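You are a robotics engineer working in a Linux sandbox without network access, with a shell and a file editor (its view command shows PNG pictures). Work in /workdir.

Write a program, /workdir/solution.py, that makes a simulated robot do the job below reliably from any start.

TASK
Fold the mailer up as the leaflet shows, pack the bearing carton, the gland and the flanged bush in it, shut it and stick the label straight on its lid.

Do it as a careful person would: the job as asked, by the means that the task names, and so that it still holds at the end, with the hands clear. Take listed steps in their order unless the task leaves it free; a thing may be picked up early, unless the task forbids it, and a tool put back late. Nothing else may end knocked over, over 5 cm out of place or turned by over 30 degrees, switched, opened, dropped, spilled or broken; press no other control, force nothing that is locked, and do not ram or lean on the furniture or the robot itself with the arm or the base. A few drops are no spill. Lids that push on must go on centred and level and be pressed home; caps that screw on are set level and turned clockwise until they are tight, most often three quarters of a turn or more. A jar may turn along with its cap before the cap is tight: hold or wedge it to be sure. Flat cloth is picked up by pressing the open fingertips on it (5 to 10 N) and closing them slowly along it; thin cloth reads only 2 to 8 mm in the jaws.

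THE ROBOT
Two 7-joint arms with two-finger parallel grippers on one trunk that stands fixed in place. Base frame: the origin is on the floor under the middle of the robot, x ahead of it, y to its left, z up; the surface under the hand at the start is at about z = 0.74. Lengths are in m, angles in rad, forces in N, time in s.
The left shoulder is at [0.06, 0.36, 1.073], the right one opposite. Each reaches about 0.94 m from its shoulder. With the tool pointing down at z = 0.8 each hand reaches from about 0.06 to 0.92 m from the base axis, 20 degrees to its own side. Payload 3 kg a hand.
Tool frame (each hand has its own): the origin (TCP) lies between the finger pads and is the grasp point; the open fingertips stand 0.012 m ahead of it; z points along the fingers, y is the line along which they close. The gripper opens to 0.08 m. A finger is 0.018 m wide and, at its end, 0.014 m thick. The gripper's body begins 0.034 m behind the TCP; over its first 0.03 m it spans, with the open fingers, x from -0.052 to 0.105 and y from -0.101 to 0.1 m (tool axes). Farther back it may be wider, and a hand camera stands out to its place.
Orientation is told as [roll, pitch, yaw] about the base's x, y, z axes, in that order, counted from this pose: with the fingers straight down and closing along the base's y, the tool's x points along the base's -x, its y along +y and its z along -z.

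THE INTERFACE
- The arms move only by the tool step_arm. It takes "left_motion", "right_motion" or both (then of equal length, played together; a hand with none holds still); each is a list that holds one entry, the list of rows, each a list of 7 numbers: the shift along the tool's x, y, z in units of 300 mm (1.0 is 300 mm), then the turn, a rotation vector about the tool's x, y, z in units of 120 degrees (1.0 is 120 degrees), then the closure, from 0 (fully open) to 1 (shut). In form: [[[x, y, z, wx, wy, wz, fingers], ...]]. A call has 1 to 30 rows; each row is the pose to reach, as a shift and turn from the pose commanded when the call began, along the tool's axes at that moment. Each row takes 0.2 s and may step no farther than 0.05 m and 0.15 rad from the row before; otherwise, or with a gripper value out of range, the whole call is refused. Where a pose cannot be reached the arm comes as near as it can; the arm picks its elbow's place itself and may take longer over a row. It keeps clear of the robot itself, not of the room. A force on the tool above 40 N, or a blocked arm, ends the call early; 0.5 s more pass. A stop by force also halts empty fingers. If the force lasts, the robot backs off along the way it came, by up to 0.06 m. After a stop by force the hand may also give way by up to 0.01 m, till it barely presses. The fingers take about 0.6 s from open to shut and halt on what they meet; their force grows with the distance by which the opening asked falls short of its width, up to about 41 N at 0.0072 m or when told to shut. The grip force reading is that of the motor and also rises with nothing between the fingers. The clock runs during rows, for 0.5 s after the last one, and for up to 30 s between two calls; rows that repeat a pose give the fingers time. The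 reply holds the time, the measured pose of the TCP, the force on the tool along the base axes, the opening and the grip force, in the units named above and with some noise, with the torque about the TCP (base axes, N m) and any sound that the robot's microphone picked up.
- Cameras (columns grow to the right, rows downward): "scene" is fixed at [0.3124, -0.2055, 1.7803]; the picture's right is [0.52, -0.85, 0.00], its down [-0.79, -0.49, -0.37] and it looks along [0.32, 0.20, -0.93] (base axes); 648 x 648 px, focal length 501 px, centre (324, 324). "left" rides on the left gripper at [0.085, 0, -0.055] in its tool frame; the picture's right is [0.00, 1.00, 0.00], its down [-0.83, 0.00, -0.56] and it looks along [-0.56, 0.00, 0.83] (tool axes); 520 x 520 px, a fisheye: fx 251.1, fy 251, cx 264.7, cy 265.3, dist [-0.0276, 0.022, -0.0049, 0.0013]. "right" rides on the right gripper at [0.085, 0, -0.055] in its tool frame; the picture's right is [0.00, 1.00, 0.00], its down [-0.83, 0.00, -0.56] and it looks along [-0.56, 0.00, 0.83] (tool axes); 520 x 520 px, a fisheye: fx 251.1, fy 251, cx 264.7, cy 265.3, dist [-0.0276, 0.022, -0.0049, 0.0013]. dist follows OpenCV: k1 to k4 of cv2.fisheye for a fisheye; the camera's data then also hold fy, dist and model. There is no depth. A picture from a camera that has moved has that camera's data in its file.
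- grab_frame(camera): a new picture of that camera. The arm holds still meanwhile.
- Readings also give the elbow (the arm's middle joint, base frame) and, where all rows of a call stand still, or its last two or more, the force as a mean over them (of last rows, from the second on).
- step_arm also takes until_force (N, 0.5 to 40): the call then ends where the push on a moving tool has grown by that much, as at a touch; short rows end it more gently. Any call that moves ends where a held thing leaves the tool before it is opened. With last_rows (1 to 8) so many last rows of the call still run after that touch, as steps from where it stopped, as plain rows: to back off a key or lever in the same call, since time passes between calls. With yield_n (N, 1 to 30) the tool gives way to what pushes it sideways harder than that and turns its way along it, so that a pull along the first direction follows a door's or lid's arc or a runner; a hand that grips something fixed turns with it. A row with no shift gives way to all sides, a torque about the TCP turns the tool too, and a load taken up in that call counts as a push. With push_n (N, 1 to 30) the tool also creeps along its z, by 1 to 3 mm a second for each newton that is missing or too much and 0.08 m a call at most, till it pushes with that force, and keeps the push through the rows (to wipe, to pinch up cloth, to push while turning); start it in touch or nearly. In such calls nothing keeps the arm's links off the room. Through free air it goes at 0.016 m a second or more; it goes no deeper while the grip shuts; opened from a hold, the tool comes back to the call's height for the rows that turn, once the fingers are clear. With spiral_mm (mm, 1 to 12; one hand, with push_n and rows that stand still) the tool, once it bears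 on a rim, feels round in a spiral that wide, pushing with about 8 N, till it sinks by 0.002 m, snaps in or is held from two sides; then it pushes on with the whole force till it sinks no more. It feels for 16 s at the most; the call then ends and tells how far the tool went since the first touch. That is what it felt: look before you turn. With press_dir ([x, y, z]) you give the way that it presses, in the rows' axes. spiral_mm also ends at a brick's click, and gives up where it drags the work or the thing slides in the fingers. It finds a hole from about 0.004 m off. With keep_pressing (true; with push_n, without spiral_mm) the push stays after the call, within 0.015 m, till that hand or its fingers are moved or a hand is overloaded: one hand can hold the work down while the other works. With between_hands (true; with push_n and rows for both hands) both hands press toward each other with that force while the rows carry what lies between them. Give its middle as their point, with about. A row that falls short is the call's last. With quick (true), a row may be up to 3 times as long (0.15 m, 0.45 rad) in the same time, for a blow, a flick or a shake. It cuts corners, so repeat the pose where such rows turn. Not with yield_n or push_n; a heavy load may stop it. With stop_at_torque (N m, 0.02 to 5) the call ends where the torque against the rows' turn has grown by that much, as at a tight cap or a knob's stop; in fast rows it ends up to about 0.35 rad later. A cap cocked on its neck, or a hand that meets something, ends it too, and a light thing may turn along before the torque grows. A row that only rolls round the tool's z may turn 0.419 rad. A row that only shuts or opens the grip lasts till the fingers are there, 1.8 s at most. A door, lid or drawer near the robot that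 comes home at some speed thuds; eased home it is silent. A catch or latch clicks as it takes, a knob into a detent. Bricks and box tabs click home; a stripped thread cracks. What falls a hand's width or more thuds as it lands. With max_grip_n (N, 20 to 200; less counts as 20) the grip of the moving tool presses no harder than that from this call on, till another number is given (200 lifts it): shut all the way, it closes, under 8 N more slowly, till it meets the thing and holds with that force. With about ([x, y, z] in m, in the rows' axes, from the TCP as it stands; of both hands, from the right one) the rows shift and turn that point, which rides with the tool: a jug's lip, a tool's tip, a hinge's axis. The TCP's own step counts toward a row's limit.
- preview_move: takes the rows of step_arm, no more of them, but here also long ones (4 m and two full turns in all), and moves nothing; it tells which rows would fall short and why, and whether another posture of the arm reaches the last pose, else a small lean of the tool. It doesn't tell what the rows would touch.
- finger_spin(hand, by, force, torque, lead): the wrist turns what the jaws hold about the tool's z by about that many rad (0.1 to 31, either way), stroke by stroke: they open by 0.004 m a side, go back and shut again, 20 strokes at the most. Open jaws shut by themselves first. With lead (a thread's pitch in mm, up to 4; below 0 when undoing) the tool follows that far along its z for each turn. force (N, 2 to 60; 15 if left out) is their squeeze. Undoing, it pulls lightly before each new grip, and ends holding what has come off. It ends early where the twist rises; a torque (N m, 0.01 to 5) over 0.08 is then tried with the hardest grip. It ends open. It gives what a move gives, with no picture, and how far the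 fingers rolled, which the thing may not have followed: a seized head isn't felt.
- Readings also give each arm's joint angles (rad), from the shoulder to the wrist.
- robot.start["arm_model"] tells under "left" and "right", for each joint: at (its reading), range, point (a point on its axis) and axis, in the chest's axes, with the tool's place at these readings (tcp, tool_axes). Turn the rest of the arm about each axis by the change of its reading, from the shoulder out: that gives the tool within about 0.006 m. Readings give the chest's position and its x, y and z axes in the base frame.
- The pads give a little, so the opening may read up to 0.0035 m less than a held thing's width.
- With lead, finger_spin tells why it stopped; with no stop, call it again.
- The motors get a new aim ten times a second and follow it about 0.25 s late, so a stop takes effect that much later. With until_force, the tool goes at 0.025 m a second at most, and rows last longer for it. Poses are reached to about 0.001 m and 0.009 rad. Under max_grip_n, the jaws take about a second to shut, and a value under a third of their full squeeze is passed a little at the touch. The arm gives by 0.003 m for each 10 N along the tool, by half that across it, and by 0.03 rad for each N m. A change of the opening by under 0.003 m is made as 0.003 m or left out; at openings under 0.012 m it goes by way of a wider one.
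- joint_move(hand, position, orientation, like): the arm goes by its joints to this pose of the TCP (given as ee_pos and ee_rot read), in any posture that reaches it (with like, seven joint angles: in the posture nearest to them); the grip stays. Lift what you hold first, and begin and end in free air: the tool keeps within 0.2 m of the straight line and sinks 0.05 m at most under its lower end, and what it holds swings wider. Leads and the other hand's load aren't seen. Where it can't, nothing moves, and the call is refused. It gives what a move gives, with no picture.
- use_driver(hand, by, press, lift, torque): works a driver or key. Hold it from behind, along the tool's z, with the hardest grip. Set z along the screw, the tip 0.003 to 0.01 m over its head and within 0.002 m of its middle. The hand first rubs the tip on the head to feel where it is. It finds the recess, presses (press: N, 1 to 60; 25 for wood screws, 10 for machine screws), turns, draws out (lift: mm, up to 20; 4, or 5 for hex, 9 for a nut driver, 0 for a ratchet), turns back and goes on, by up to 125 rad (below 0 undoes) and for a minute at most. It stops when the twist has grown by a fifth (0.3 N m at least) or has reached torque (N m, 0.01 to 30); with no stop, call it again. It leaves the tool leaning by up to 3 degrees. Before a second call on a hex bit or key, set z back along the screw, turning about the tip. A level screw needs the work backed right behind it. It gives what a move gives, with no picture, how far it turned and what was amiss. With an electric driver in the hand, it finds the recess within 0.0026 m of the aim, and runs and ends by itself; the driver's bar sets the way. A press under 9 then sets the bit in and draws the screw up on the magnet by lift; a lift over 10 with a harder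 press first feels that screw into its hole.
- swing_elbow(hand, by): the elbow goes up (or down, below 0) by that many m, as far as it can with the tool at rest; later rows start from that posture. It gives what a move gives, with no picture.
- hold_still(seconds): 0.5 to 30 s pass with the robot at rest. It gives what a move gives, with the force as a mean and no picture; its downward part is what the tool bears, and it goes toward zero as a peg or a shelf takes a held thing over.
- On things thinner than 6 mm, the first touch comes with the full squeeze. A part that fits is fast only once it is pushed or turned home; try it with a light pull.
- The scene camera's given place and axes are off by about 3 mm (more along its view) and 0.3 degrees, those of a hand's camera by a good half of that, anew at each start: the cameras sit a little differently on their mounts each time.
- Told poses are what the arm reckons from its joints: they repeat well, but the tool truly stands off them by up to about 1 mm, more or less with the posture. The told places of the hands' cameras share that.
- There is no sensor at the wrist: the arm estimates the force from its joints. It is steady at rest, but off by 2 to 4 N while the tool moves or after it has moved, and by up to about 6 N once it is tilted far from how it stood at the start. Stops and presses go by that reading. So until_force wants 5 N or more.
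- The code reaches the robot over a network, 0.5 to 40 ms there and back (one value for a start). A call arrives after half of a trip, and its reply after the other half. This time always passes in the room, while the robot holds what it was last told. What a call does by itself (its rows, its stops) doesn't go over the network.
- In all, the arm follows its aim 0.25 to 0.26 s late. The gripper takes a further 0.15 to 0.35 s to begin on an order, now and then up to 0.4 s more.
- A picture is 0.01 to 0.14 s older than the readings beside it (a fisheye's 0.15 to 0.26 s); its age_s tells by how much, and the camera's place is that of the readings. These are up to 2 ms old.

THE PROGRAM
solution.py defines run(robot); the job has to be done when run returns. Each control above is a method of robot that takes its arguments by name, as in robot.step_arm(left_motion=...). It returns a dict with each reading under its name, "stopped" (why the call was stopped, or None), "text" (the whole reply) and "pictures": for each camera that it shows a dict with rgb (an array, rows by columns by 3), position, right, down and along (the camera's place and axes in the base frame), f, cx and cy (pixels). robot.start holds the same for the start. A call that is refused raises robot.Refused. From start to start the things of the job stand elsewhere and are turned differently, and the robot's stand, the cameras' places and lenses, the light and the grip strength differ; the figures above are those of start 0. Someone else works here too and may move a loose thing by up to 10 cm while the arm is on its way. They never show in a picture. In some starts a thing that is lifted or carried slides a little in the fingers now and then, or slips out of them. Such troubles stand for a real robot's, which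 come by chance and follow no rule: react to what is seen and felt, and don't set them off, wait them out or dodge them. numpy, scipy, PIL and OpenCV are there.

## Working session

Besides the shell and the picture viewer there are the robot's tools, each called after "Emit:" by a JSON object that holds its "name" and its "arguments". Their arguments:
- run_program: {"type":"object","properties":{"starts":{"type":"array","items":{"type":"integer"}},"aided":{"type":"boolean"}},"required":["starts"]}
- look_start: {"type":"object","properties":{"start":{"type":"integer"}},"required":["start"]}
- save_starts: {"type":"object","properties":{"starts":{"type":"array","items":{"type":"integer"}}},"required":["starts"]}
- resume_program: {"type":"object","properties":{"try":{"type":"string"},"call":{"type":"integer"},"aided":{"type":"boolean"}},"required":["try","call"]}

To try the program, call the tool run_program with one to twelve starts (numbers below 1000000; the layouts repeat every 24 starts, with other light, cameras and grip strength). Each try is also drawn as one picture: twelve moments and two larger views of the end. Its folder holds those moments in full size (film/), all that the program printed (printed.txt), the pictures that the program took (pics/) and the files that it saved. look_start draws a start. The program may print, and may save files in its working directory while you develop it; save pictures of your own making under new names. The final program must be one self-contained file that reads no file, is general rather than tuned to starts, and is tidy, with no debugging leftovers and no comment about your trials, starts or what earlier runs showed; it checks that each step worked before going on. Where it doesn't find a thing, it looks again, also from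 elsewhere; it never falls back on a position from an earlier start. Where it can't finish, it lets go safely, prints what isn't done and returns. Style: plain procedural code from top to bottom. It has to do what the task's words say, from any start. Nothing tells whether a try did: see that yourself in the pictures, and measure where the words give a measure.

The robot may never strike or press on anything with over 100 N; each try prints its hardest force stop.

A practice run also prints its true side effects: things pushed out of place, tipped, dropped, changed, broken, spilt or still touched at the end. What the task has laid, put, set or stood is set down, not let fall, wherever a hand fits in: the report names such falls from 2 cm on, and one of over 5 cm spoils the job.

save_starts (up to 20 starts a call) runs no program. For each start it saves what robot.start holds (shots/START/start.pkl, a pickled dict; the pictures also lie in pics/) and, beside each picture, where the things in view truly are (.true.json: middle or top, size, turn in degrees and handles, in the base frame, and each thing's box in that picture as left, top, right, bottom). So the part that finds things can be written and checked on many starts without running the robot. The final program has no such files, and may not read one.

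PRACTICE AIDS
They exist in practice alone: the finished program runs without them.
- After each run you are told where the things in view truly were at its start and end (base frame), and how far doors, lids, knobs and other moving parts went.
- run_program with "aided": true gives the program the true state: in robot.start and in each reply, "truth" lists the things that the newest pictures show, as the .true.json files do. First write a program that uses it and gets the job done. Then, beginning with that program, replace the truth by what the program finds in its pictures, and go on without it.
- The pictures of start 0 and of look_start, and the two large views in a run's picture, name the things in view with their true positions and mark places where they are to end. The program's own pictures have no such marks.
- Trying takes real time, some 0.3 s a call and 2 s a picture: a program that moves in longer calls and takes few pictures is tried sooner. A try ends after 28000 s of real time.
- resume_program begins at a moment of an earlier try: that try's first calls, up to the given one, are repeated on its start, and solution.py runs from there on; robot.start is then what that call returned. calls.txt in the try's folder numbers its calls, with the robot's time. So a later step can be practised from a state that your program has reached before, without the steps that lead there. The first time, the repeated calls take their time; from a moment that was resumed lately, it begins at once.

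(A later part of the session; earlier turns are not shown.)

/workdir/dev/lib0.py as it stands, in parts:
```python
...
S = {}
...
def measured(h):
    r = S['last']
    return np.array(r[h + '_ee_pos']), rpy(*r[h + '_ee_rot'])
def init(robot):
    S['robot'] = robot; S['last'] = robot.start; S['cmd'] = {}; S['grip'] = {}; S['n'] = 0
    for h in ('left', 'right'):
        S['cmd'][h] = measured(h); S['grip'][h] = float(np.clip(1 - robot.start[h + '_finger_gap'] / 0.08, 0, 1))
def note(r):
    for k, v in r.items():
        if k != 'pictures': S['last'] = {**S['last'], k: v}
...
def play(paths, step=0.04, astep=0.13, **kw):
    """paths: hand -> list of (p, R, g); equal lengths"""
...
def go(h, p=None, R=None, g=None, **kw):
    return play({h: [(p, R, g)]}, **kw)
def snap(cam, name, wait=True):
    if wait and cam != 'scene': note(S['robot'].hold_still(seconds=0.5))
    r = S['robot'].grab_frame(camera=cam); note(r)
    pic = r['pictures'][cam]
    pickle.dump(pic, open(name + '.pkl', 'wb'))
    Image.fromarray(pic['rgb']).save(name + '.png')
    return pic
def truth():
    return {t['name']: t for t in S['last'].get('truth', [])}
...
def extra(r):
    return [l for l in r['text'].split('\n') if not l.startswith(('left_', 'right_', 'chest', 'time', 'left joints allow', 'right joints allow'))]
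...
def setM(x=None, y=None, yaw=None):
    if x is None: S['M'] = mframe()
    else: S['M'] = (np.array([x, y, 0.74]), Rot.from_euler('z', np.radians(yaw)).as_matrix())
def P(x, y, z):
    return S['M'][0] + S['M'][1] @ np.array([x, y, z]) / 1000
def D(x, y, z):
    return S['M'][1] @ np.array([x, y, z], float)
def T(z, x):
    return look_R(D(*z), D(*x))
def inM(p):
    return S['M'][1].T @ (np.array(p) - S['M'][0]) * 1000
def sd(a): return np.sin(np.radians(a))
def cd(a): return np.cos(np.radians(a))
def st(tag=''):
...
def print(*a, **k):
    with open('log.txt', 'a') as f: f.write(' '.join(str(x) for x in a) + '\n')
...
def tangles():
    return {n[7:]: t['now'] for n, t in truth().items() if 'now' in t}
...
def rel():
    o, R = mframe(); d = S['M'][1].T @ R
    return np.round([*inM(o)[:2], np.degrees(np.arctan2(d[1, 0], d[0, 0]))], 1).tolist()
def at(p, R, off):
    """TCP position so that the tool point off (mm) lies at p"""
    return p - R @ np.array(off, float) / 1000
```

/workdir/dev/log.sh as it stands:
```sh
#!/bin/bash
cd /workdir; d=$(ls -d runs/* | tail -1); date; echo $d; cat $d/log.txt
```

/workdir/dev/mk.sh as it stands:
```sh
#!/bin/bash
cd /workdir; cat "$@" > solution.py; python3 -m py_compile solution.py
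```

```bash
/workdir/dev/log.sh | grep -v '  off'
```

```text
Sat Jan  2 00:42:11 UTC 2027
runs/013_start4
down | L [-115.0, 0.4, 16.5] F[-4.4, -8.6, 23.5] g80.0 | R [24.7, -87.7, 14.2] F[0.7, 0.9, 1.8] g80.0 | M[0.2, 0.0, 0.0] z2 t0 |  
 low | L [-114.8, 1.3, 16.7] F[-2.9, -5.5, 21.5] g80.0 | R [25.7, -81.8, 13.9] F[2.3, -6.5, 3.3] g80.0 | M[0.2, 1.9, 0.4] z1 t0 |  
(-118, 2.5, 4) 0.3 | L [-114.8, 1.7, 16.7] F[-2.7, -4.4, 21.8] g80.0 | R [26.3, -81.6, 15.5] F[0.0, -6.1, -0.8] g80.0 | M[0.3, 2.5, 0.5] z2 t0 |  
(-118, 3.5, 7) 0.9 | L [-114.8, 1.9, 16.6] F[-2.1, -3.6, 21.1] g80.0 | R [26.3, -81.6, 18.2] F[1.8, -3.0, -2.5] g80.0 | M[0.3, 2.9, 0.6] z2 t0 | fw=1 
(-118, 4.5, 10) 1.3 | L [-114.8, 2.2, 16.6] F[-1.2, -2.8, 21.4] g80.0 | R [25.6, -82.2, 21.2] F[1.8, -2.7, -1.8] g80.0 | M[0.2, 3.5, 0.7] z2 t0 | fw=1 
(-118, 5.5, 14) 0.4 | L [-114.8, 2.3, 16.6] F[-2.5, -3.3, 21.8] g80.0 | R [25.0, -81.6, 25.4] F[1.0, 1.5, 1.6] g80.0 | M[0.2, 3.6, 0.7] z1 t0 |  
(-117.5, 7.5, 21) 0.1 | L [-114.8, 2.3, 16.6] F[-1.1, -1.4, 20.8] g80.0 | R [24.9, -84.0, 31.7] F[1.9, 1.8, -1.3] g80.0 | M[0.2, 3.6, 0.7] z2 t0 |  
(-117, 9.5, 28) 0.1 | L [-114.7, 2.3, 16.6] F[-2.7, -3.3, 22.6] g80.0 | R [24.6, -87.0, 37.6] F[2.2, 1.7, -0.8] g80.0 | M[0.2, 3.5, 0.7] z2 t0 |  
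(-115, 12, 35) 0.1 | L [-114.7, 2.3, 16.6] F[-3.2, -2.9, 21.7] g80.0 | R [25.0, -87.7, 44.6] F[1.2, 0.7, -0.8] g80.0 | M[0.2, 3.5, 0.7] z2 t0 |  
(-112, 15, 38) 0.1 | L [-114.7, 2.3, 16.6] F[-2.9, -2.7, 21.2] g80.0 | R [24.9, -87.4, 48.0] F[1.3, 2.9, -1.8] g80.0 | M[0.2, 3.5, 0.7] z2 t0 |  
(-108, 18, 40) 0.1 | L [-114.7, 2.3, 16.6] F[-2.3, -2.1, 20.8] g80.0 | R [24.8, -84.6, 52.2] F[2.6, 1.3, -0.9] g80.0 | M[0.2, 3.5, 0.7] z2 t0 |  
(-103, 22, 42) 0.1 | L [-114.7, 2.3, 16.6] F[-2.6, -3.4, 22.4] g80.0 | R [25.2, -81.1, 57.4] F[-0.2, 2.8, -3.0] g80.0 | M[0.2, 3.5, 0.7] z2 t0 |  
(-97, 26, 42) 0.1 | L [-114.7, 2.3, 16.6] F[-2.6, -3.3, 22.4] g80.0 | R [24.9, -75.3, 60.5] F[-0.2, 0.3, -1.8] g80.0 | M[0.2, 3.5, 0.7] z2 t0 |  
```

View /workdir/dev/a.png

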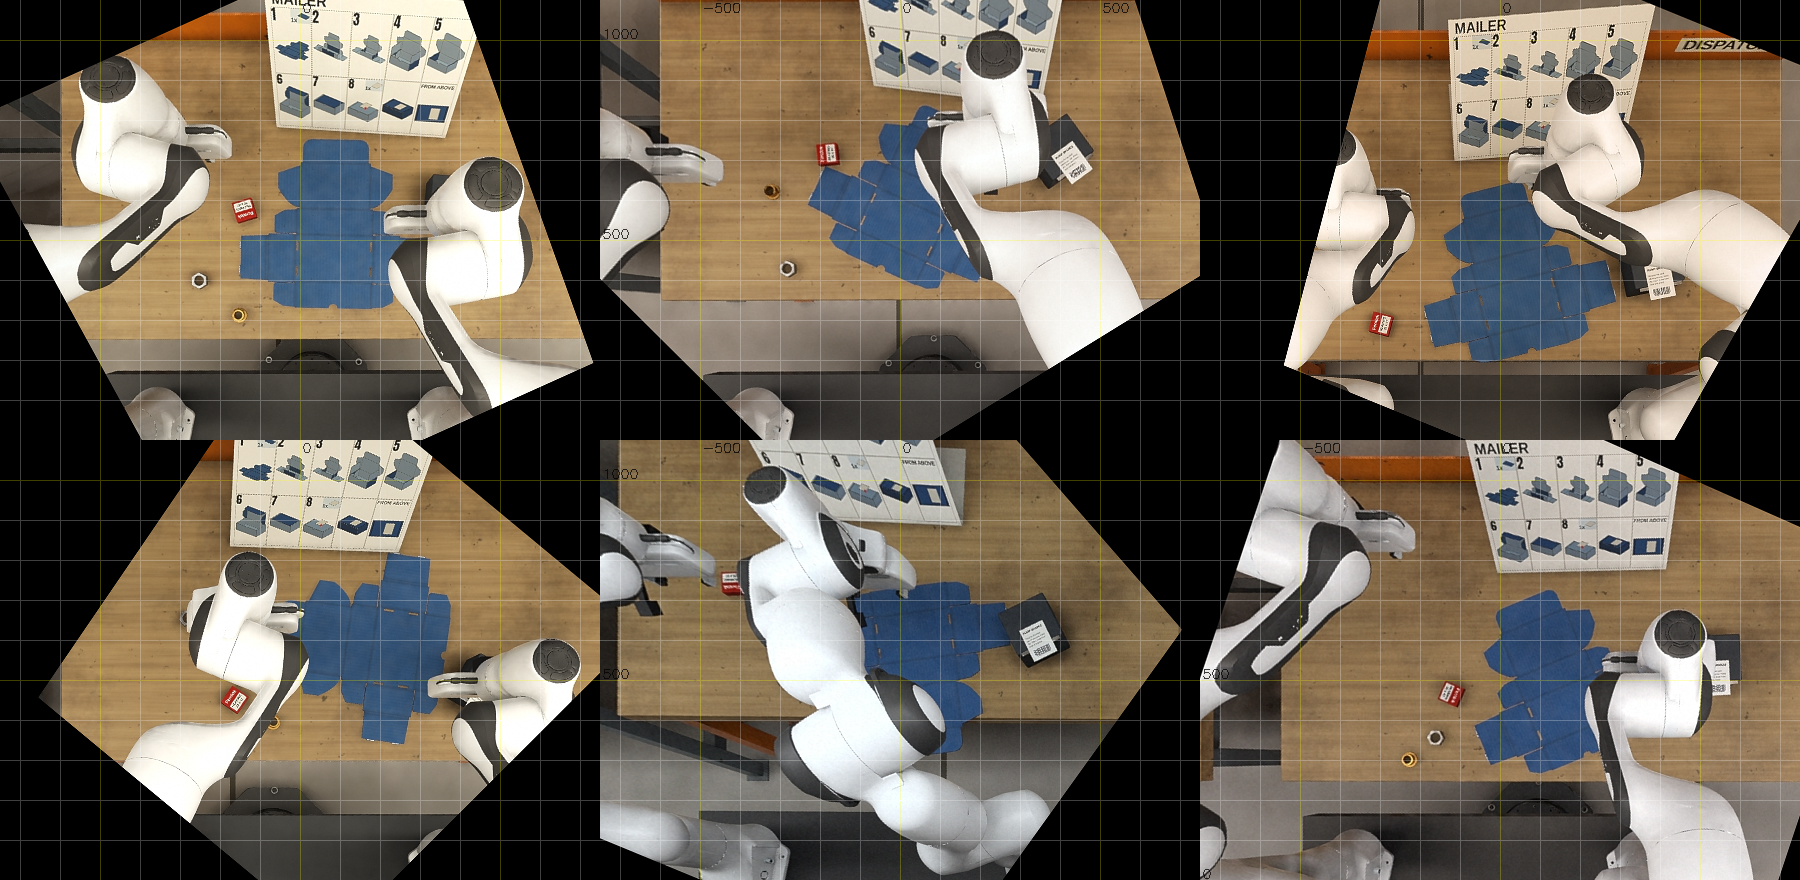

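```bash
cd /workdir; cat > dev/e2.py <<'E'
def run(robot):
    init(robot); setM()
    RL=T([0,0,-1],[0,-1,0])
    def pose(y,z,t,g=0):
        R=T([0,sd(t),-cd(t)],[1,0,0]); return (at(P(25,y,z),R,[0,40*(1-g)*np.sign((R.T@D(0,-1,0))[1]),10.5]),R,g)
    play({'left':[(P(-150,170,160),RL,0),(P(0,170,120),RL,0),(P(0,170,25),RL,0)],'right':[(P(100,-90,160),pose(0,0,4.5)[1],0),pose(-130,80,2.5),pose(-130,30,2.5)]})
    snap('right','a0'); snap('scene','s0')
    for k in range(3):
        setM()
        play({'right':[pose(-129,8,2.5),pose(-128,1.3,2.5),pose(-126,1.3,2.5)],'left':[(P(0,170,20),RL,0),(P(0,170,10.5),RL,0),(P(0,170,10.5),RL,0)]},step=0.008)
        path=[(-124,1.3,2.5),(-121.5,1.3,2.5),(-120.5,4,9),(-119.5,7,17),(-118.5,10,25),(-117.5,13,32),(-116.5,17,38),(-115,23,43),(-113,30,47),(-111,38,52),(-108,46,57),(-105,55,62)]
        play({'right':[pose(*q) for q in path]},step=0.01,astep=0.145); st(' lift')
        if truth()['mailer']['tilt']>5: break
        play({'right':[pose(-140,55,2.5),pose(-130,30,2.5)]}); go('left',P(0,170,22))
    else: return
    play({'right':[pose(-86,46,62)]},step=0.004); st('under')
    snap('right','a1')
    RL=T([0.3,0,-1],[-1,0,0])
    play({'left':[(P(0,170,120),None,0),(P(-125,0,120),RL,0)]}); st('L over')
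    go('left',P(-125,0,10),step=0.006); st('L down')
    snap('right','a2'); snap('left','l2')
    def arc(a,r=45): return pose(-59-r*cd(a)-1.5*sd(a),1.5+r*sd(a)-1.5*cd(a),max(-20,min(38,85-a)))
    for th in (90,120,150):
        play({'right':[arc(a) for a in range(60,th+1,10)]},step=0.008); st('over %d'%th)
        play({'right':[arc(a) for a in range(th,39,-10)]},step=0.008); st('back')
    note(robot.hold_still(seconds=10)); st('wait10')
    snap('right','a3'); snap('scene','s1')
E
dev/mk.sh dev/lib0.py dev/e2.py
```

```text
(no output)
```

Emit:
{"name": "run_program", "arguments": {"starts": [4], "aided": true}}

```text
start 4: the program ran to its end; ended at 30 s after 17 calls; force stops 0; side effects: none; picture: runs/014_start4/film.png
truly, at the start (base frame, m): mailer middle [0.451, -0.084, 0.741], turned -91.0 degrees; bearing carton middle [0.571, 0.138, 0.748], turned 106.0 degrees; mailer inside top [0.455, -0.084, 0.743], turned -91.0 degrees; gland middle [0.397, 0.25, 0.748], turned 152.0 degrees; flanged bush middle [0.311, 0.153, 0.749], turned 173.0 degrees; label middle [0.534, -0.365, 0.815], turned -95.0 degrees; mailer right inner wall middle [0.447, -0.286, 0.741], turned to 0.0 degrees (shut 90.0, open 0.0); mailer right wall top middle [0.447, -0.25, 0.741], turned to 0.0 degrees (shut 90.0, open 0.0); label feeder middle [0.576, -0.369, 0.777], turned -95.0 degrees; mailer right outer wall middle [0.448, -0.215, 0.741], turned to -0.0 degrees (shut 90.0, open 0.0); mailer right back ear middle [0.539, -0.207, 0.741], turned to 0.0 degrees (shut 90.0, open 0.0); mailer left lid wing middle [0.636, 0.023, 0.741], turned to 0.0 degrees (shut 90.0, open 0.0); mailer left back ear middle [0.544, 0.036, 0.741], turned to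 0.0 degrees (shut 90.0, open 0.0); mailer left inner wall middle [0.456, 0.118, 0.741], turned to 0.0 degrees (shut 90.0, open 0.0); mailer right front ear middle [0.358, -0.203, 0.741], turned to -0.0 degrees (shut 90.0, open 0.0); mailer left wall top middle [0.455, 0.083, 0.741], turned to 0.0 degrees (shut 90.0, open 0.0)
truly, at the end (base frame, m): mailer middle [0.458, -0.085, 0.742], turned -91.0 degrees; bearing carton middle [0.571, 0.138, 0.748], turned 106.0 degrees; mailer inside top [0.462, -0.085, 0.743], turned -91.0 degrees; gland middle [0.397, 0.25, 0.748], turned 152.0 degrees; flanged bush middle [0.311, 0.153, 0.749], turned 173.0 degrees; label middle [0.534, -0.365, 0.815], turned -95.0 degrees; mailer lid middle [0.639, -0.088, 0.741], turned to 0.0 degrees (shut 90.0, open 0.0); mailer front wall middle [0.367, -0.084, 0.742], turned to 0.0 degrees (shut 90.0, open 0.0); mailer back wall middle [0.549, -0.086, 0.742], turned to -0.0 degrees (shut 90.0, open 0.0); mailer tuck flap middle [0.725, -0.089, 0.742], turned to 0.0 degrees (shut 90.0, open 0.0); mailer right front ear middle [0.366, -0.205, 0.742], turned to 0.0 degrees (shut 90.0, open 0.0); mailer right lid wing middle [0.638, -0.199, 0.742], turned to 0.0 degrees (shut 90.0, open 0.0); mailer left lid wing middle [0.641, 0.024, 0.742], turned to 0.0 degrees (shut 90.0, open 0.0); mailer right back ear middle [0.546, -0.207, 0.742], turned to 0.0 degrees (shut 90.0, open 0.0); mailer left back ear middle [0.55, 0.035, 0.742], turned to 0.0 degrees (shut 90.0, open 0.0); mailer right outer wall middle [0.456, -0.216, 0.742], turned to 0.0 degrees (shut 90.0, open 0.0)
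truly, parts that move: mailer right inner wall turns from 90 (shut) to 0 (open) degrees: 0 at the start, 0 to 0 on the way, 0 at the end; mailer right wall top turns from 90 (shut) to 0 (open) degrees: 0 at the start, 0 to 0 on the way, 0 at the end; mailer right outer wall turns from 90 (shut) to 0 (open) degrees: -0 at the start, -0 to -0 on the way, 0 at the end; mailer right back ear turns from 90 (shut) to 0 (open) degrees: 0 at the start, 0 to 0 on the way, 0 at the end; mailer left lid wing turns from 90 (shut) to 0 (open) degrees: 0 at the start, 0 to 0 on the way, 0 at the end; mailer left back ear turns from 90 (shut) to 0 (open) degrees: 0 at the start, 0 to 0 on the way, 0 at the end; mailer left inner wall turns from 90 (shut) to 0 (open) degrees: 0 at the start, 0 to 0 on the way, 0 at the end; mailer right front ear turns from 90 (shut) to 0 (open) degrees: -0 at the start, -0 to -0 on the way, 0 at the end
```

```bash
/workdir/dev/log.sh | grep -v '  off'
```

```text
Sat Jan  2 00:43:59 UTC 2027
runs/014_start4
 lift | L [0.1, 171.6, 14.9] F[-0.9, -0.0, 8.2] g80.0 | R [24.9, -95.5, 95.9] F[0.5, 1.1, -3.0] g80.0 | M[0.9, 2.0, 0.2] z2 t0 |  
 lift | L [0.2, 171.6, 14.6] F[-2.9, 0.2, 9.0] g80.0 | R [24.7, -95.7, 95.9] F[-0.3, 2.5, -2.1] g80.0 | M[0.9, 2.3, 0.2] z2 t0 |  
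 lift | L [-0.6, 171.8, 14.9] F[-2.1, -0.5, 7.5] g80.0 | R [25.1, -96.1, 96.3] F[0.4, 2.5, -1.8] g80.0 | M[0.0, 4.3, 0.2] z2 t0 |  
```

```bash
cd /workdir; cat > dev/e2.py <<'E'
def run(robot):
    init(robot); setM()
    RL=T([0,0,-1],[0,-1,0])
    def pose(face,y,z,t):
        if face=='side':
            R=T([0,sd(t),-cd(t)],[0,-1,0]); return (at(P(25,y,z),R,[-8.8,0,12]),R,1)
        R=T([0,sd(t),-cd(t)],[1,0,0]); return (at(P(25,y,z),R,[0,40*np.sign((R.T@D(0,-1,0))[1]),12]),R,0)
    def info(face):
        p,R=measured('right'); off=np.array([-8.8,0,12] if face=='side' else [0,40*np.sign((R.T@D(0,-1,0))[1]),12])/1000
        tip=inM(p+R@off); A=tangles(); e=np.radians(247.6*A['lid']+182.5*A['back wall']+64.5*A['front wall'])
        F=S['M'][1].T@S['last']['right_wrist_force']; FL=S['M'][1].T@S['last']['left_wrist_force']
        print('  tip y %.1f z %.1f edge z %.1f d %.1f | F %.1f %.1f L %.1f %.1f | M %s'%(tip[1],tip[2],e,tip[2]-e,F[1],F[2],FL[1],FL[2],rel()),A['lid'],A['back wall'],A['front wall'])
    play({'left':[(P(-150,170,160),RL,0),(P(0,170,120),RL,0),(P(0,170,25),RL,0)],'right':[(P(100,-90,160),RL,0),pose('side',-130,80,0),pose('side',-130,30,0)]})
    snap('right','a0'); snap('scene','s0')
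    for face,t0,pre,tilt in (('side',0,3,0),('side',6,3,0),('pad',2.5,3,0),('pad',2.5,3,1.5),('pad',2.5,1.5,0)):
        setM(); print(face,t0,pre,tilt)
        z0=-0.7+(17.6 if face=='side' else 13)*sd(t0)
        play({'right':[pose(face,-130,30,t0)]});
        play({'right':[pose(face,-129,8,t0),pose(face,-128,z0,t0),pose(face,-126,z0,t0)],'left':[(P(0,170,18),RL,0),(P(0,170,8),RL,0),(P(0,170,8),RL,0)]},step=0.008); info(face)
        play({'right':[pose(face,-123.5+pre,z0,t0)]},step=0.002); info(face)
        for h in (2,4,7,10,15,20,30):
            play({'right':[pose(face,-123.5+pre+0.05*h+h*h/400,z0+h,t0+tilt*max(0,h-4))]},step=0.003); info(face)
            if h>5 and tangles()['back wall']<0.3: break
        play({'right':[pose(face,-140,30,t0)]}); go('left',P(0,170,20))
E
dev/mk.sh dev/lib0.py dev/e2.py
```

```text
(no output)
```

Emit:
{"name": "run_program", "arguments": {"starts": [4], "aided": true}}

```text
start 4: the program ran to its end; ended at 55 s after 54 calls; force stops 0; side effects: none; picture: runs/015_start4/film.png
truly, at the start (base frame, m): mailer middle [0.451, -0.084, 0.741], turned -91.0 degrees; bearing carton middle [0.571, 0.138, 0.748], turned 106.0 degrees; mailer inside top [0.455, -0.084, 0.743], turned -91.0 degrees; gland middle [0.397, 0.25, 0.748], turned 152.0 degrees; flanged bush middle [0.311, 0.153, 0.749], turned 173.0 degrees; label middle [0.534, -0.365, 0.815], turned -95.0 degrees; mailer right inner wall middle [0.447, -0.286, 0.741], turned to 0.0 degrees (shut 90.0, open 0.0); mailer right wall top middle [0.447, -0.25, 0.741], turned to 0.0 degrees (shut 90.0, open 0.0); label feeder middle [0.576, -0.369, 0.777], turned -95.0 degrees; mailer right outer wall middle [0.448, -0.215, 0.741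], turned to -0.0 degrees (shut 90.0, open 0.0); mailer right back ear middle [0.539, -0.207, 0.741], turned to 0.0 degrees (shut 90.0, open 0.0); mailer left lid wing middle [0.636, 0.023, 0.741], turned to 0.0 degrees (shut 90.0, open 0.0); mailer left back ear middle [0.544, 0.036, 0.741], turned to 0.0 degrees (shut 90.0, open 0.0); mailer left inner wall middle [0.456, 0.118, 0.741], turned to 0.0 degrees (shut 90.0, open 0.0); mailer right front ear middle [0.358, -0.203, 0.741], turned to -0.0 degrees (shut 90.0, open 0.0); mailer left wall top middle [0.455, 0.083, 0.741], turned to 0.0 degrees (shut 90.0, open 0.0)
truly, at the end (base frame, m): mailer middle [0.459, -0.088, 0.742], turned -91.0 degrees; bearing carton middle [0.571, 0.138, 0.748], turned 106.0 degrees; mailer inside top [0.463, -0.088, 0.743], turned -91.0 degrees; gland middle [0.397, 0.25, 0.748], turned 152.0 degrees; flanged bush middle [0.311, 0.153, 0.749], turned 173.0 degrees; label middle [0.534, -0.365, 0.815], turned -95.0 degrees; mailer lid middle [0.641, -0.09, 0.741], turned to 0.2 degrees (shut 90.0, open 0.0); mailer front wall middle [0.368, -0.086, 0.742], turned to 0.6 degrees (shut 90.0, open 0.0); mailer back wall middle [0.551, -0.089, 0.742], turned to -0.4 degrees (shut 90.0, open 0.0); mailer tuck flap middle [0.727, -0.092, 0.742], turned to 0.0 degrees (shut 90.0, open 0.0); mailer right front ear middle [0.367, -0.207, 0.742], turned to -0.0 degrees (shut 90.0, open 0.0); mailer right lid wing middle [0.639, -0.202, 0.742], turned to 0.0 degrees (shut 90.0, open 0.0); mailer left lid wing middle [0.643, 0.021, 0.742], turned to 0.1 degrees (shut 90.0, open 0.0); mailer right back ear middle [0.548, -0.21, 0.742], turned to 0.0 degrees (shut 90.0, open 0.0); mailer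 left back ear middle [0.551, 0.032, 0.742], turned to 0.0 degrees (shut 90.0, open 0.0); mailer left front ear middle [0.371, 0.035, 0.742], turned to -0.0 degrees (shut 90.0, open 0.0)
truly, parts that move: mailer right inner wall turns from 90 (shut) to 0 (open) degrees: 0 at the start, 0 to 0 on the way, 0 at the end; mailer right wall top turns from 90 (shut) to 0 (open) degrees: 0 at the start, 0 to 0 on the way, 0 at the end; mailer right outer wall turns from 90 (shut) to 0 (open) degrees: -0 at the start, -0 to -0 on the way, 0 at the end; mailer right back ear turns from 90 (shut) to 0 (open) degrees: 0 at the start, 0 to 0 on the way, 0 at the end; mailer left lid wing turns from 90 (shut) to 0 (open) degrees: 0 at the start, 0 to 0.1 on the way, 0.1 at the end; mailer left back ear turns from 90 (shut) to 0 (open) degrees: 0 at the start, 0 to 0 on the way, 0 at the end; mailer left inner wall turns from 90 (shut) to 0 (open) degrees: 0 at the start, 0 to 0 on the way, 0 at the end; mailer right front ear turns from 90 (shut) to 0 (open) degrees: -0 at the start, -0 to -0 on the way, -0 at the end
```

```bash
/workdir/dev/log.sh | grep -v '  off'
```

```text
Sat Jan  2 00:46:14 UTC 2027
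runs/015_start4
side 0 3 0
  tip y -126.1 z 0.1 edge z 0.0 d 0.1 | F 0.9 1.2 L -5.6 13.2 | M [0.2, 0.8, 0.0] 0.0 -0.0 -0.0
  tip y -122.2 z -0.1 edge z 0.0 d -0.1 | F -2.5 0.9 L -2.8 10.8 | M [0.4, 1.6, 0.0] 0.0 -0.0 -0.0
  tip y -121.7 z 0.7 edge z 0.8 d -0.1 | F -0.4 0.0 L -1.7 10.2 | M [0.7, 2.1, 0.1] 0.1 0.1 -0.0
  tip y -121.6 z 3.2 edge z 2.1 d 1.0 | F -1.2 -2.0 L -1.3 9.5 | M [1.0, 2.2, 0.1] 0.2 0.4 -0.0
  tip y -120.5 z 6.9 edge z 0.0 d 6.9 | F 3.7 -1.2 L -1.9 9.8 | M [1.0, 2.2, 0.1] 0.0 -0.0 0.0
side 6 3 0
  tip y -126.9 z 1.9 edge z 0.0 d 1.9 | F 1.6 1.4 L -6.6 12.6 | M [0.9, 0.7, -0.0] 0.0 -0.0 0.0
  tip y -121.7 z 1.9 edge z 0.0 d 1.9 | F -2.7 3.5 L -2.1 13.1 | M [1.4, 2.1, 0.2] 0.0 -0.0 0.0
  tip y -121.7 z 2.9 edge z 0.0 d 2.9 | F -1.9 0.1 L -1.6 12.1 | M [1.4, 2.1, 0.2] 0.0 -0.0 0.0
  tip y -120.4 z 4.9 edge z 0.0 d 4.9 | F 0.5 -1.7 L -2.2 12.8 | M [1.6, 2.3, 0.2] 0.0 -0.0 0.0
  tip y -120.7 z 8.0 edge z 0.0 d 8.0 | F 1.1 -0.3 L -1.8 12.7 | M [1.6, 2.3, 0.2] 0.0 -0.0 0.0
pad 2.5 3 0
  tip y -126.9 z 0.6 edge z 0.0 d 0.6 | F 1.4 1.6 L -5.0 11.4 | M [1.0, 1.1, -0.0] 0.0 -0.0 0.0
  tip y -122.0 z 0.4 edge z 0.0 d 0.4 | F -3.1 5.5 L -3.6 11.7 | M [1.1, 1.5, -0.1] 0.0 -0.0 -0.0
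  tip y -122.0 z 2.2 edge z 1.8 d 0.3 | F -1.2 -1.3 L -1.9 11.1 | M [1.2, 2.1, -0.0] 0.2 0.3 -0.0
  tip y -121.9 z 3.8 edge z 3.0 d 0.7 | F -2.1 -0.2 L -1.6 11.0 | M [1.0, 2.1, -0.1] 0.4 0.4 -0.0
  tip y -121.1 z 7.2 edge z 6.8 d 0.5 | F -1.5 -1.1 L -1.1 10.8 | M [1.0, 2.5, -0.1] 0.9 0.9 -0.0
  tip y -120.8 z 10.3 edge z 9.8 d 0.6 | F -2.2 -0.9 L -0.7 11.3 | M [0.9, 2.8, -0.1] 1.3 1.3 -0.0
  tip y -120.5 z 14.6 edge z 14.4 d 0.3 | F 1.3 -3.3 L 0.5 9.9 | M [1.0, 3.0, -0.1] 2.0 1.8 -0.0
  tip y -120.1 z 20.2 edge z 19.4 d 0.8 | F -3.6 -2.1 L 0.6 10.4 | M [1.0, 3.1, -0.1] 2.5 2.6 0.3
  tip y -118.9 z 30.2 edge z 29.7 d 0.5 | F -5.5 -3.6 L 0.3 10.5 | M [1.1, 3.6, -0.0] 3.7 4.0 0.9
pad 2.5 3 1.5
  tip y -127.2 z 0.5 edge z 0.6 d -0.1 | F 0.6 2.2 L -4.9 13.0 | M [0.5, 0.9, 0.0] 0.2 -0.3 0.6
  tip y -122.5 z 0.6 edge z 0.5 d 0.1 | F -1.1 1.7 L -4.7 12.3 | M [0.6, 1.5, -0.0] 0.1 -0.2 0.6
  tip y -121.7 z 2.0 edge z 2.2 d -0.1 | F 0.1 -0.4 L -2.7 11.4 | M [0.7, 2.0, 0.0] 0.2 0.2 0.6
  tip y -121.6 z 3.4 edge z 3.7 d -0.2 | F 1.2 -1.1 L -2.4 10.6 | M [0.6, 2.0, 0.0] 0.4 0.4 0.6
  tip y -120.9 z 7.4 edge z 7.0 d 0.4 | F -0.4 -3.3 L -1.0 10.5 | M [1.0, 2.7, 0.1] 0.8 0.9 0.6
  tip y -119.9 z 10.5 edge z 0.4 d 10.1 | F 2.2 -0.5 L -1.1 10.4 | M [1.0, 2.6, 0.1] 0.0 -0.1 0.6
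pad 2.5 1.5 0
  tip y -126.4 z 0.5 edge z 0.7 d -0.1 | F 1.1 0.6 L -2.6 13.8 | M [0.3, 0.7, 0.0] 0.0 -0.0 0.6
  tip y -123.2 z 0.4 edge z 0.6 d -0.1 | F -0.8 1.6 L -1.6 12.9 | M [0.3, 0.9, 0.0] 0.0 -0.0 0.5
  tip y -122.7 z 1.6 edge z 1.6 d -0.1 | F -0.8 -2.2 L -0.7 12.6 | M [0.3, 1.0, 0.0] 0.1 0.2 0.5
  tip y -122.5 z 4.6 edge z 4.3 d 0.2 | F -1.1 -2.1 L 0.1 11.5 | M [0.8, 1.4, 0.1] 0.5 0.5 0.5
  tip y -122.5 z 7.1 edge z 7.0 d 0.1 | F -0.5 -1.1 L -0.2 11.8 | M [0.7, 1.5, 0.0] 0.9 0.8 0.5
  tip y -122.2 z 10.3 edge z 10.0 d 0.2 | F -2.0 -1.7 L -0.0 12.2 | M [0.8, 1.8, 0.0] 1.3 1.2 0.5
  tip y -121.7 z 14.9 edge z 14.6 d 0.2 | F -0.3 -1.6 L 0.5 11.3 | M [0.8, 1.8, 0.0] 2.0 1.7 0.5
  tip y -121.3 z 20.0 edge z 19.8 d 0.3 | F -2.1 -1.5 L 0.6 11.0 | M [0.8, 2.0, 0.0] 2.6 2.5 0.5
  tip y -120.1 z 30.6 edge z 30.2 d 0.4 | F -3.2 -3.8 L 0.9 10.7 | M [0.8, 2.4, 0.1] 3.9 3.9 0.8
```

```bash
cd /workdir; cat > dev/e2.py <<'E'
def run(robot):
    init(robot); setM()
    RL=T([0.47,0,-1],[-1,0,0]); XR=75
    def pose(y,z,t):
        R=T([0,sd(t),-cd(t)],[1,0,0]); return (at(P(XR,y,z),R,[0,40*np.sign((R.T@D(0,-1,0))[1]),12]),R,0)
    def info(tag=''):
        p,R=measured('right'); off=np.array([0,40*np.sign((R.T@D(0,-1,0))[1]),12])/1000
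        tip=inM(p+R@off); A=tangles(); e=64.5*sd(A['front wall'])
        F=S['M'][1].T@S['last']['right_wrist_force']; FL=S['M'][1].T@S['last']['left_wrist_force']
        print(tag,' tip y %.1f z %.1f edge z %.1f d %.1f | F %.1f %.1f L %.1f %.1f | M %s'%(tip[1],tip[2],e,tip[2]-e,F[1],F[2],FL[1],FL[2],rel()),A['front wall'],A.get('back wall'),[l[:100] for l in extra(S['last'])])
    play({'left':[(P(-60,0,120),RL,0),(P(-25,0,25),RL,0)],'right':[pose(-130,100,2.5),pose(-130,30,2.5)]})
    snap('right','a0'); snap('scene','s0')
    for k,top in enumerate((10,20,35)):
        setM(); a0=tangles()['front wall']; print('try',k,a0)
        z0=-0.2
        play({'right':[pose(-129,8,2.5),pose(-128,z0,2.5),pose(-126,z0,2.5)],'left':[(P(-25,0,20),RL,0),(P(-25,0,9),RL,0),(P(-25,0,9),RL,0)]},step=0.008); info()
        L=64.5-2.5
        play({'right':[pose(-59-L*cd(a0),z0,2.5)]},step=0.002); info()
        for th in (2,4,7,10,15,20,25,30,35):
            if th>top: break
            if th<a0+1: continue
            play({'right':[pose(-59-(L-th/20)*cd(th)-1.5*sd(th),z0+64.5*(sd(th)-sd(a0)),2.5)]},step=0.003); info(th)
            if th>5 and tangles()['front wall']<th/2: break
        play({'right':[pose(-140,30,2.5)]}); go('left',P(-25,0,22)); info('released')
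E
dev/mk.sh dev/lib0.py dev/e2.py
```

```text
(no output)
```

Emit:
{"name": "run_program", "arguments": {"starts": [4], "aided": true}}

```text
start 4: the program ran to its end; ended at 27 s after 26 calls; force stops 1, the hardest at 40 N; side effects: none; picture: runs/016_start4/film.png
truly, at the start (base frame, m): mailer middle [0.451, -0.084, 0.741], turned -91.0 degrees; bearing carton middle [0.571, 0.138, 0.748], turned 106.0 degrees; mailer inside top [0.455, -0.084, 0.743], turned -91.0 degrees; gland middle [0.397, 0.25, 0.748], turned 152.0 degrees; flanged bush middle [0.311, 0.153, 0.749], turned 173.0 degrees; label middle [0.534, -0.365, 0.815], turned -95.0 degrees; mailer right inner wall middle [0.447, -0.286, 0.741], turned to 0.0 degrees (shut 90.0, open 0.0); mailer right wall top middle [0.447, -0.25, 0.741], turned to 0.0 degrees (shut 90.0, open 0.0); label feeder middle [0.576, -0.369, 0.777], turned -95.0 degrees; mailer right outer wall middle [0.448, -0.215, 0.741], turned to -0.0 degrees (shut 90.0, open 0.0); mailer right back ear middle [0.539, -0.207, 0.741], turned to 0.0 degrees (shut 90.0, open 0.0); mailer left lid wing middle [0.636, 0.023, 0.741], turned to 0.0 degrees (shut 90.0, open 0.0); mailer left back ear middle [0.544, 0.036, 0.741], turned to 0.0 degrees (shut 90.0, open 0.0); mailer left inner wall middle [0.456, 0.118, 0.741], turned to 0.0 degrees (shut 90.0, open 0.0); mailer right front ear middle [0.358, -0.203, 0.741], turned to -0.0 degrees (shut 90.0, open 0.0); mailer left wall top middle [0.455, 0.083, 0.741], turned to 0.0 degrees (shut 90.0, open 0.0)
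truly, at the end (base frame, m): mailer middle [0.456, -0.083, 0.741], turned -90.0 degrees; bearing carton middle [0.571, 0.138, 0.748], turned 106.0 degrees; mailer inside top [0.46, -0.083, 0.743], turned -90.0 degrees; gland middle [0.397, 0.25, 0.748], turned 152.0 degrees; flanged bush middle [0.311, 0.153, 0.749], turned 173.0 degrees; label middle [0.534, -0.365, 0.815], turned -95.0 degrees; mailer right front ear middle [0.367, -0.205, 0.742], turned to 0.0 degrees (shut 90.0, open 0.0); mailer front wall middle [0.365, -0.084, 0.742], turned to 0.2 degrees (shut 90.0, open 0.0); mailer back wall middle [0.548, -0.083, 0.741], turned to -0.0 degrees (shut 90.0, open 0.0); mailer left outer wall middle [0.455, 0.048, 0.742], turned to 0.0 degrees (shut 90.0, open 0.0); mailer right outer wall middle [0.457, -0.214, 0.742], turned to 0.0 degrees (shut 90.0, open 0.0); mailer left front ear middle [0.365, 0.038, 0.742], turned to 0.0 degrees (shut 90.0, open 0.0); mailer left back ear middle [0.546, 0.039, 0.742], turned to 0.0 degrees (shut 90.0, open 0.0); mailer right wall top middle [0.457, -0.25, 0.742], turned to -0.0 degrees (shut 90.0, open 0.0); mailer left wall top middle [0.455, 0.084, 0.742], turned to -0.0 degrees (shut 90.0, open 0.0); mailer right inner wall middle [0.457, -0.285, 0.742], turned to -0.0 degrees (shut 90.0, open 0.0)
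truly, parts that move: mailer right inner wall turns from 90 (shut) to 0 (open) degrees: 0 at the start, 0 to 0 on the way, -0 at the end; mailer right wall top turns from 90 (shut) to 0 (open) degrees: 0 at the start, 0 to 0 on the way, -0 at the end; mailer right outer wall turns from 90 (shut) to 0 (open) degrees: -0 at the start, -0 to -0 on the way, 0 at the end; mailer right back ear turns from 90 (shut) to 0 (open) degrees: 0 at the start, 0 to 0 on the way, 0 at the end; mailer left lid wing turns from 90 (shut) to 0 (open) degrees: 0 at the start, 0 to 0 on the way, 0 at the end; mailer left back ear turns from 90 (shut) to 0 (open) degrees: 0 at the start, 0 to 0 on the way, 0 at the end; mailer left inner wall turns from 90 (shut) to 0 (open) degrees: 0 at the start, 0 to 0 on the way, 0 at the end; mailer right front ear turns from 90 (shut) to 0 (open) degrees: -0 at the start, -0 to -0 on the way, 0 at the end
```

```bash
/workdir/dev/log.sh | grep -v '  off'
```

```text
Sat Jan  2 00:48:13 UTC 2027
runs/016_start4
try 0 0.0
  tip y -126.5 z 0.5 edge z 0.0 d 0.5 | F 2.0 2.2 L -7.6 20.7 | M [0.0, 0.0, -0.0] 0.0 0.0 []
  tip y -123.4 z 0.5 edge z 0.0 d 0.5 | F -2.1 3.7 L -6.5 20.2 | M [0.0, 0.5, 0.2] 0.0 0.0 []
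2  tip y -122.5 z 1.9 edge z 1.4 d 0.6 | F -3.4 -2.4 L -6.4 20.3 | M [-0.0, 0.7, 0.2] 1.2 0.0 []
4  tip y -122.1 z 3.8 edge z 3.0 d 0.8 | F -3.0 -3.6 L -5.0 16.8 | M [-0.0, 1.0, 0.3] 2.7 0.0 []
7  tip y -120.8 z 7.8 edge z 1.2 d 6.5 | F 1.8 -3.3 L -6.4 19.9 | M [-0.0, 1.2, 0.4] 1.1 0.0 []
released  tip y -140.2 z 29.9 edge z 1.2 d 28.6 | F 4.2 -0.7 L -1.9 1.1 | M [-0.0, 1.1, 0.4] 1.1 -0.0 []
try 1 1.1
  tip y -126.8 z 0.6 edge z 1.2 d -0.6 | F -3.3 5.3 L -6.2 22.4 | M [0.0, 0.0, -0.0] 1.1 -0.0 []
  tip y -123.0 z 0.3 edge z 0.9 d -0.6 | F -1.1 3.0 L -5.0 21.3 | M [0.2, 0.6, 0.1] 0.8 0.0 []
4  tip y -122.4 z 1.7 edge z 2.1 d -0.4 | F -1.8 -3.5 L -5.8 20.6 | M [0.1, 1.0, 0.3] 1.9 0.0 []
7  tip y -122.1 z 5.9 edge z 6.0 d -0.0 | F -1.9 -2.5 L -5.2 20.3 | M [0.1, 1.0, 0.3] 5.3 0.0 []
10  tip y -121.6 z 8.6 edge z 8.2 d 0.4 | F -2.3 -2.1 L -5.7 20.5 | M [0.1, 1.4, 0.4] 7.3 0.0 []
STOPPED stopped in row 2 (left hand): the force on the tool passed its limit at 40 N (the readings are from after the stop); the commanded pose is now the measured one
15  tip y -121.0 z 8.7 edge z 0.2 d 8.5 | F 2.4 0.6 L -1.6 2.4 | M [-0.2, 1.6, 0.5] 0.2 -0.0 ['stops so far: 1, the hardest at 40 N', 'stopped in row 2 (left hand): the force on the tool passed its limit at 40 N (the readings are from ']
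released  tip y -140.1 z 30.4 edge z 0.2 d 30.2 | F 3.4 -1.0 L -1.9 0.3 | M [-0.1, 1.7, 0.5] 0.2 -0.0 ['stops so far: 1, the hardest at 40 N']
try 2 0.2
  tip y -126.3 z 0.5 edge z 0.2 d 0.3 | F 0.6 1.7 L -1.0 3.6 | M [0.0, 0.0, -0.0] 0.2 -0.0 ['stops so far: 1, the hardest at 40 N']
  tip y -121.2 z 0.7 edge z 0.0 d 0.7 | F 1.1 -0.1 L -1.0 2.9 | M [-0.6, 2.0, 0.7] 0.0 -0.0 ['stops so far: 1, the hardest at 40 N']
2  tip y -121.3 z 2.2 edge z 0.2 d 2.0 | F 1.2 1.4 L -1.9 4.1 | M [-0.6, 2.0, 0.7] 0.2 -0.0 ['stops so far: 1, the hardest at 40 N']
4  tip y -121.3 z 4.1 edge z 0.2 d 3.9 | F 2.4 -0.2 L -1.7 2.9 | M [-0.6, 2.0, 0.7] 0.2 -0.0 ['stops so far: 1, the hardest at 40 N']
7  tip y -121.0 z 8.1 edge z 0.2 d 7.9 | F 0.8 0.2 L -1.8 3.2 | M [-0.6, 2.0, 0.7] 0.2 -0.0 ['stops so far: 1, the hardest at 40 N']
released  tip y -139.9 z 30.7 edge z 0.2 d 30.5 | F 2.8 -1.7 L -1.6 -1.4 | M [-0.6, 2.1, 0.7] 0.2 -0.0 ['stops so far: 1, the hardest at 40 N']
```

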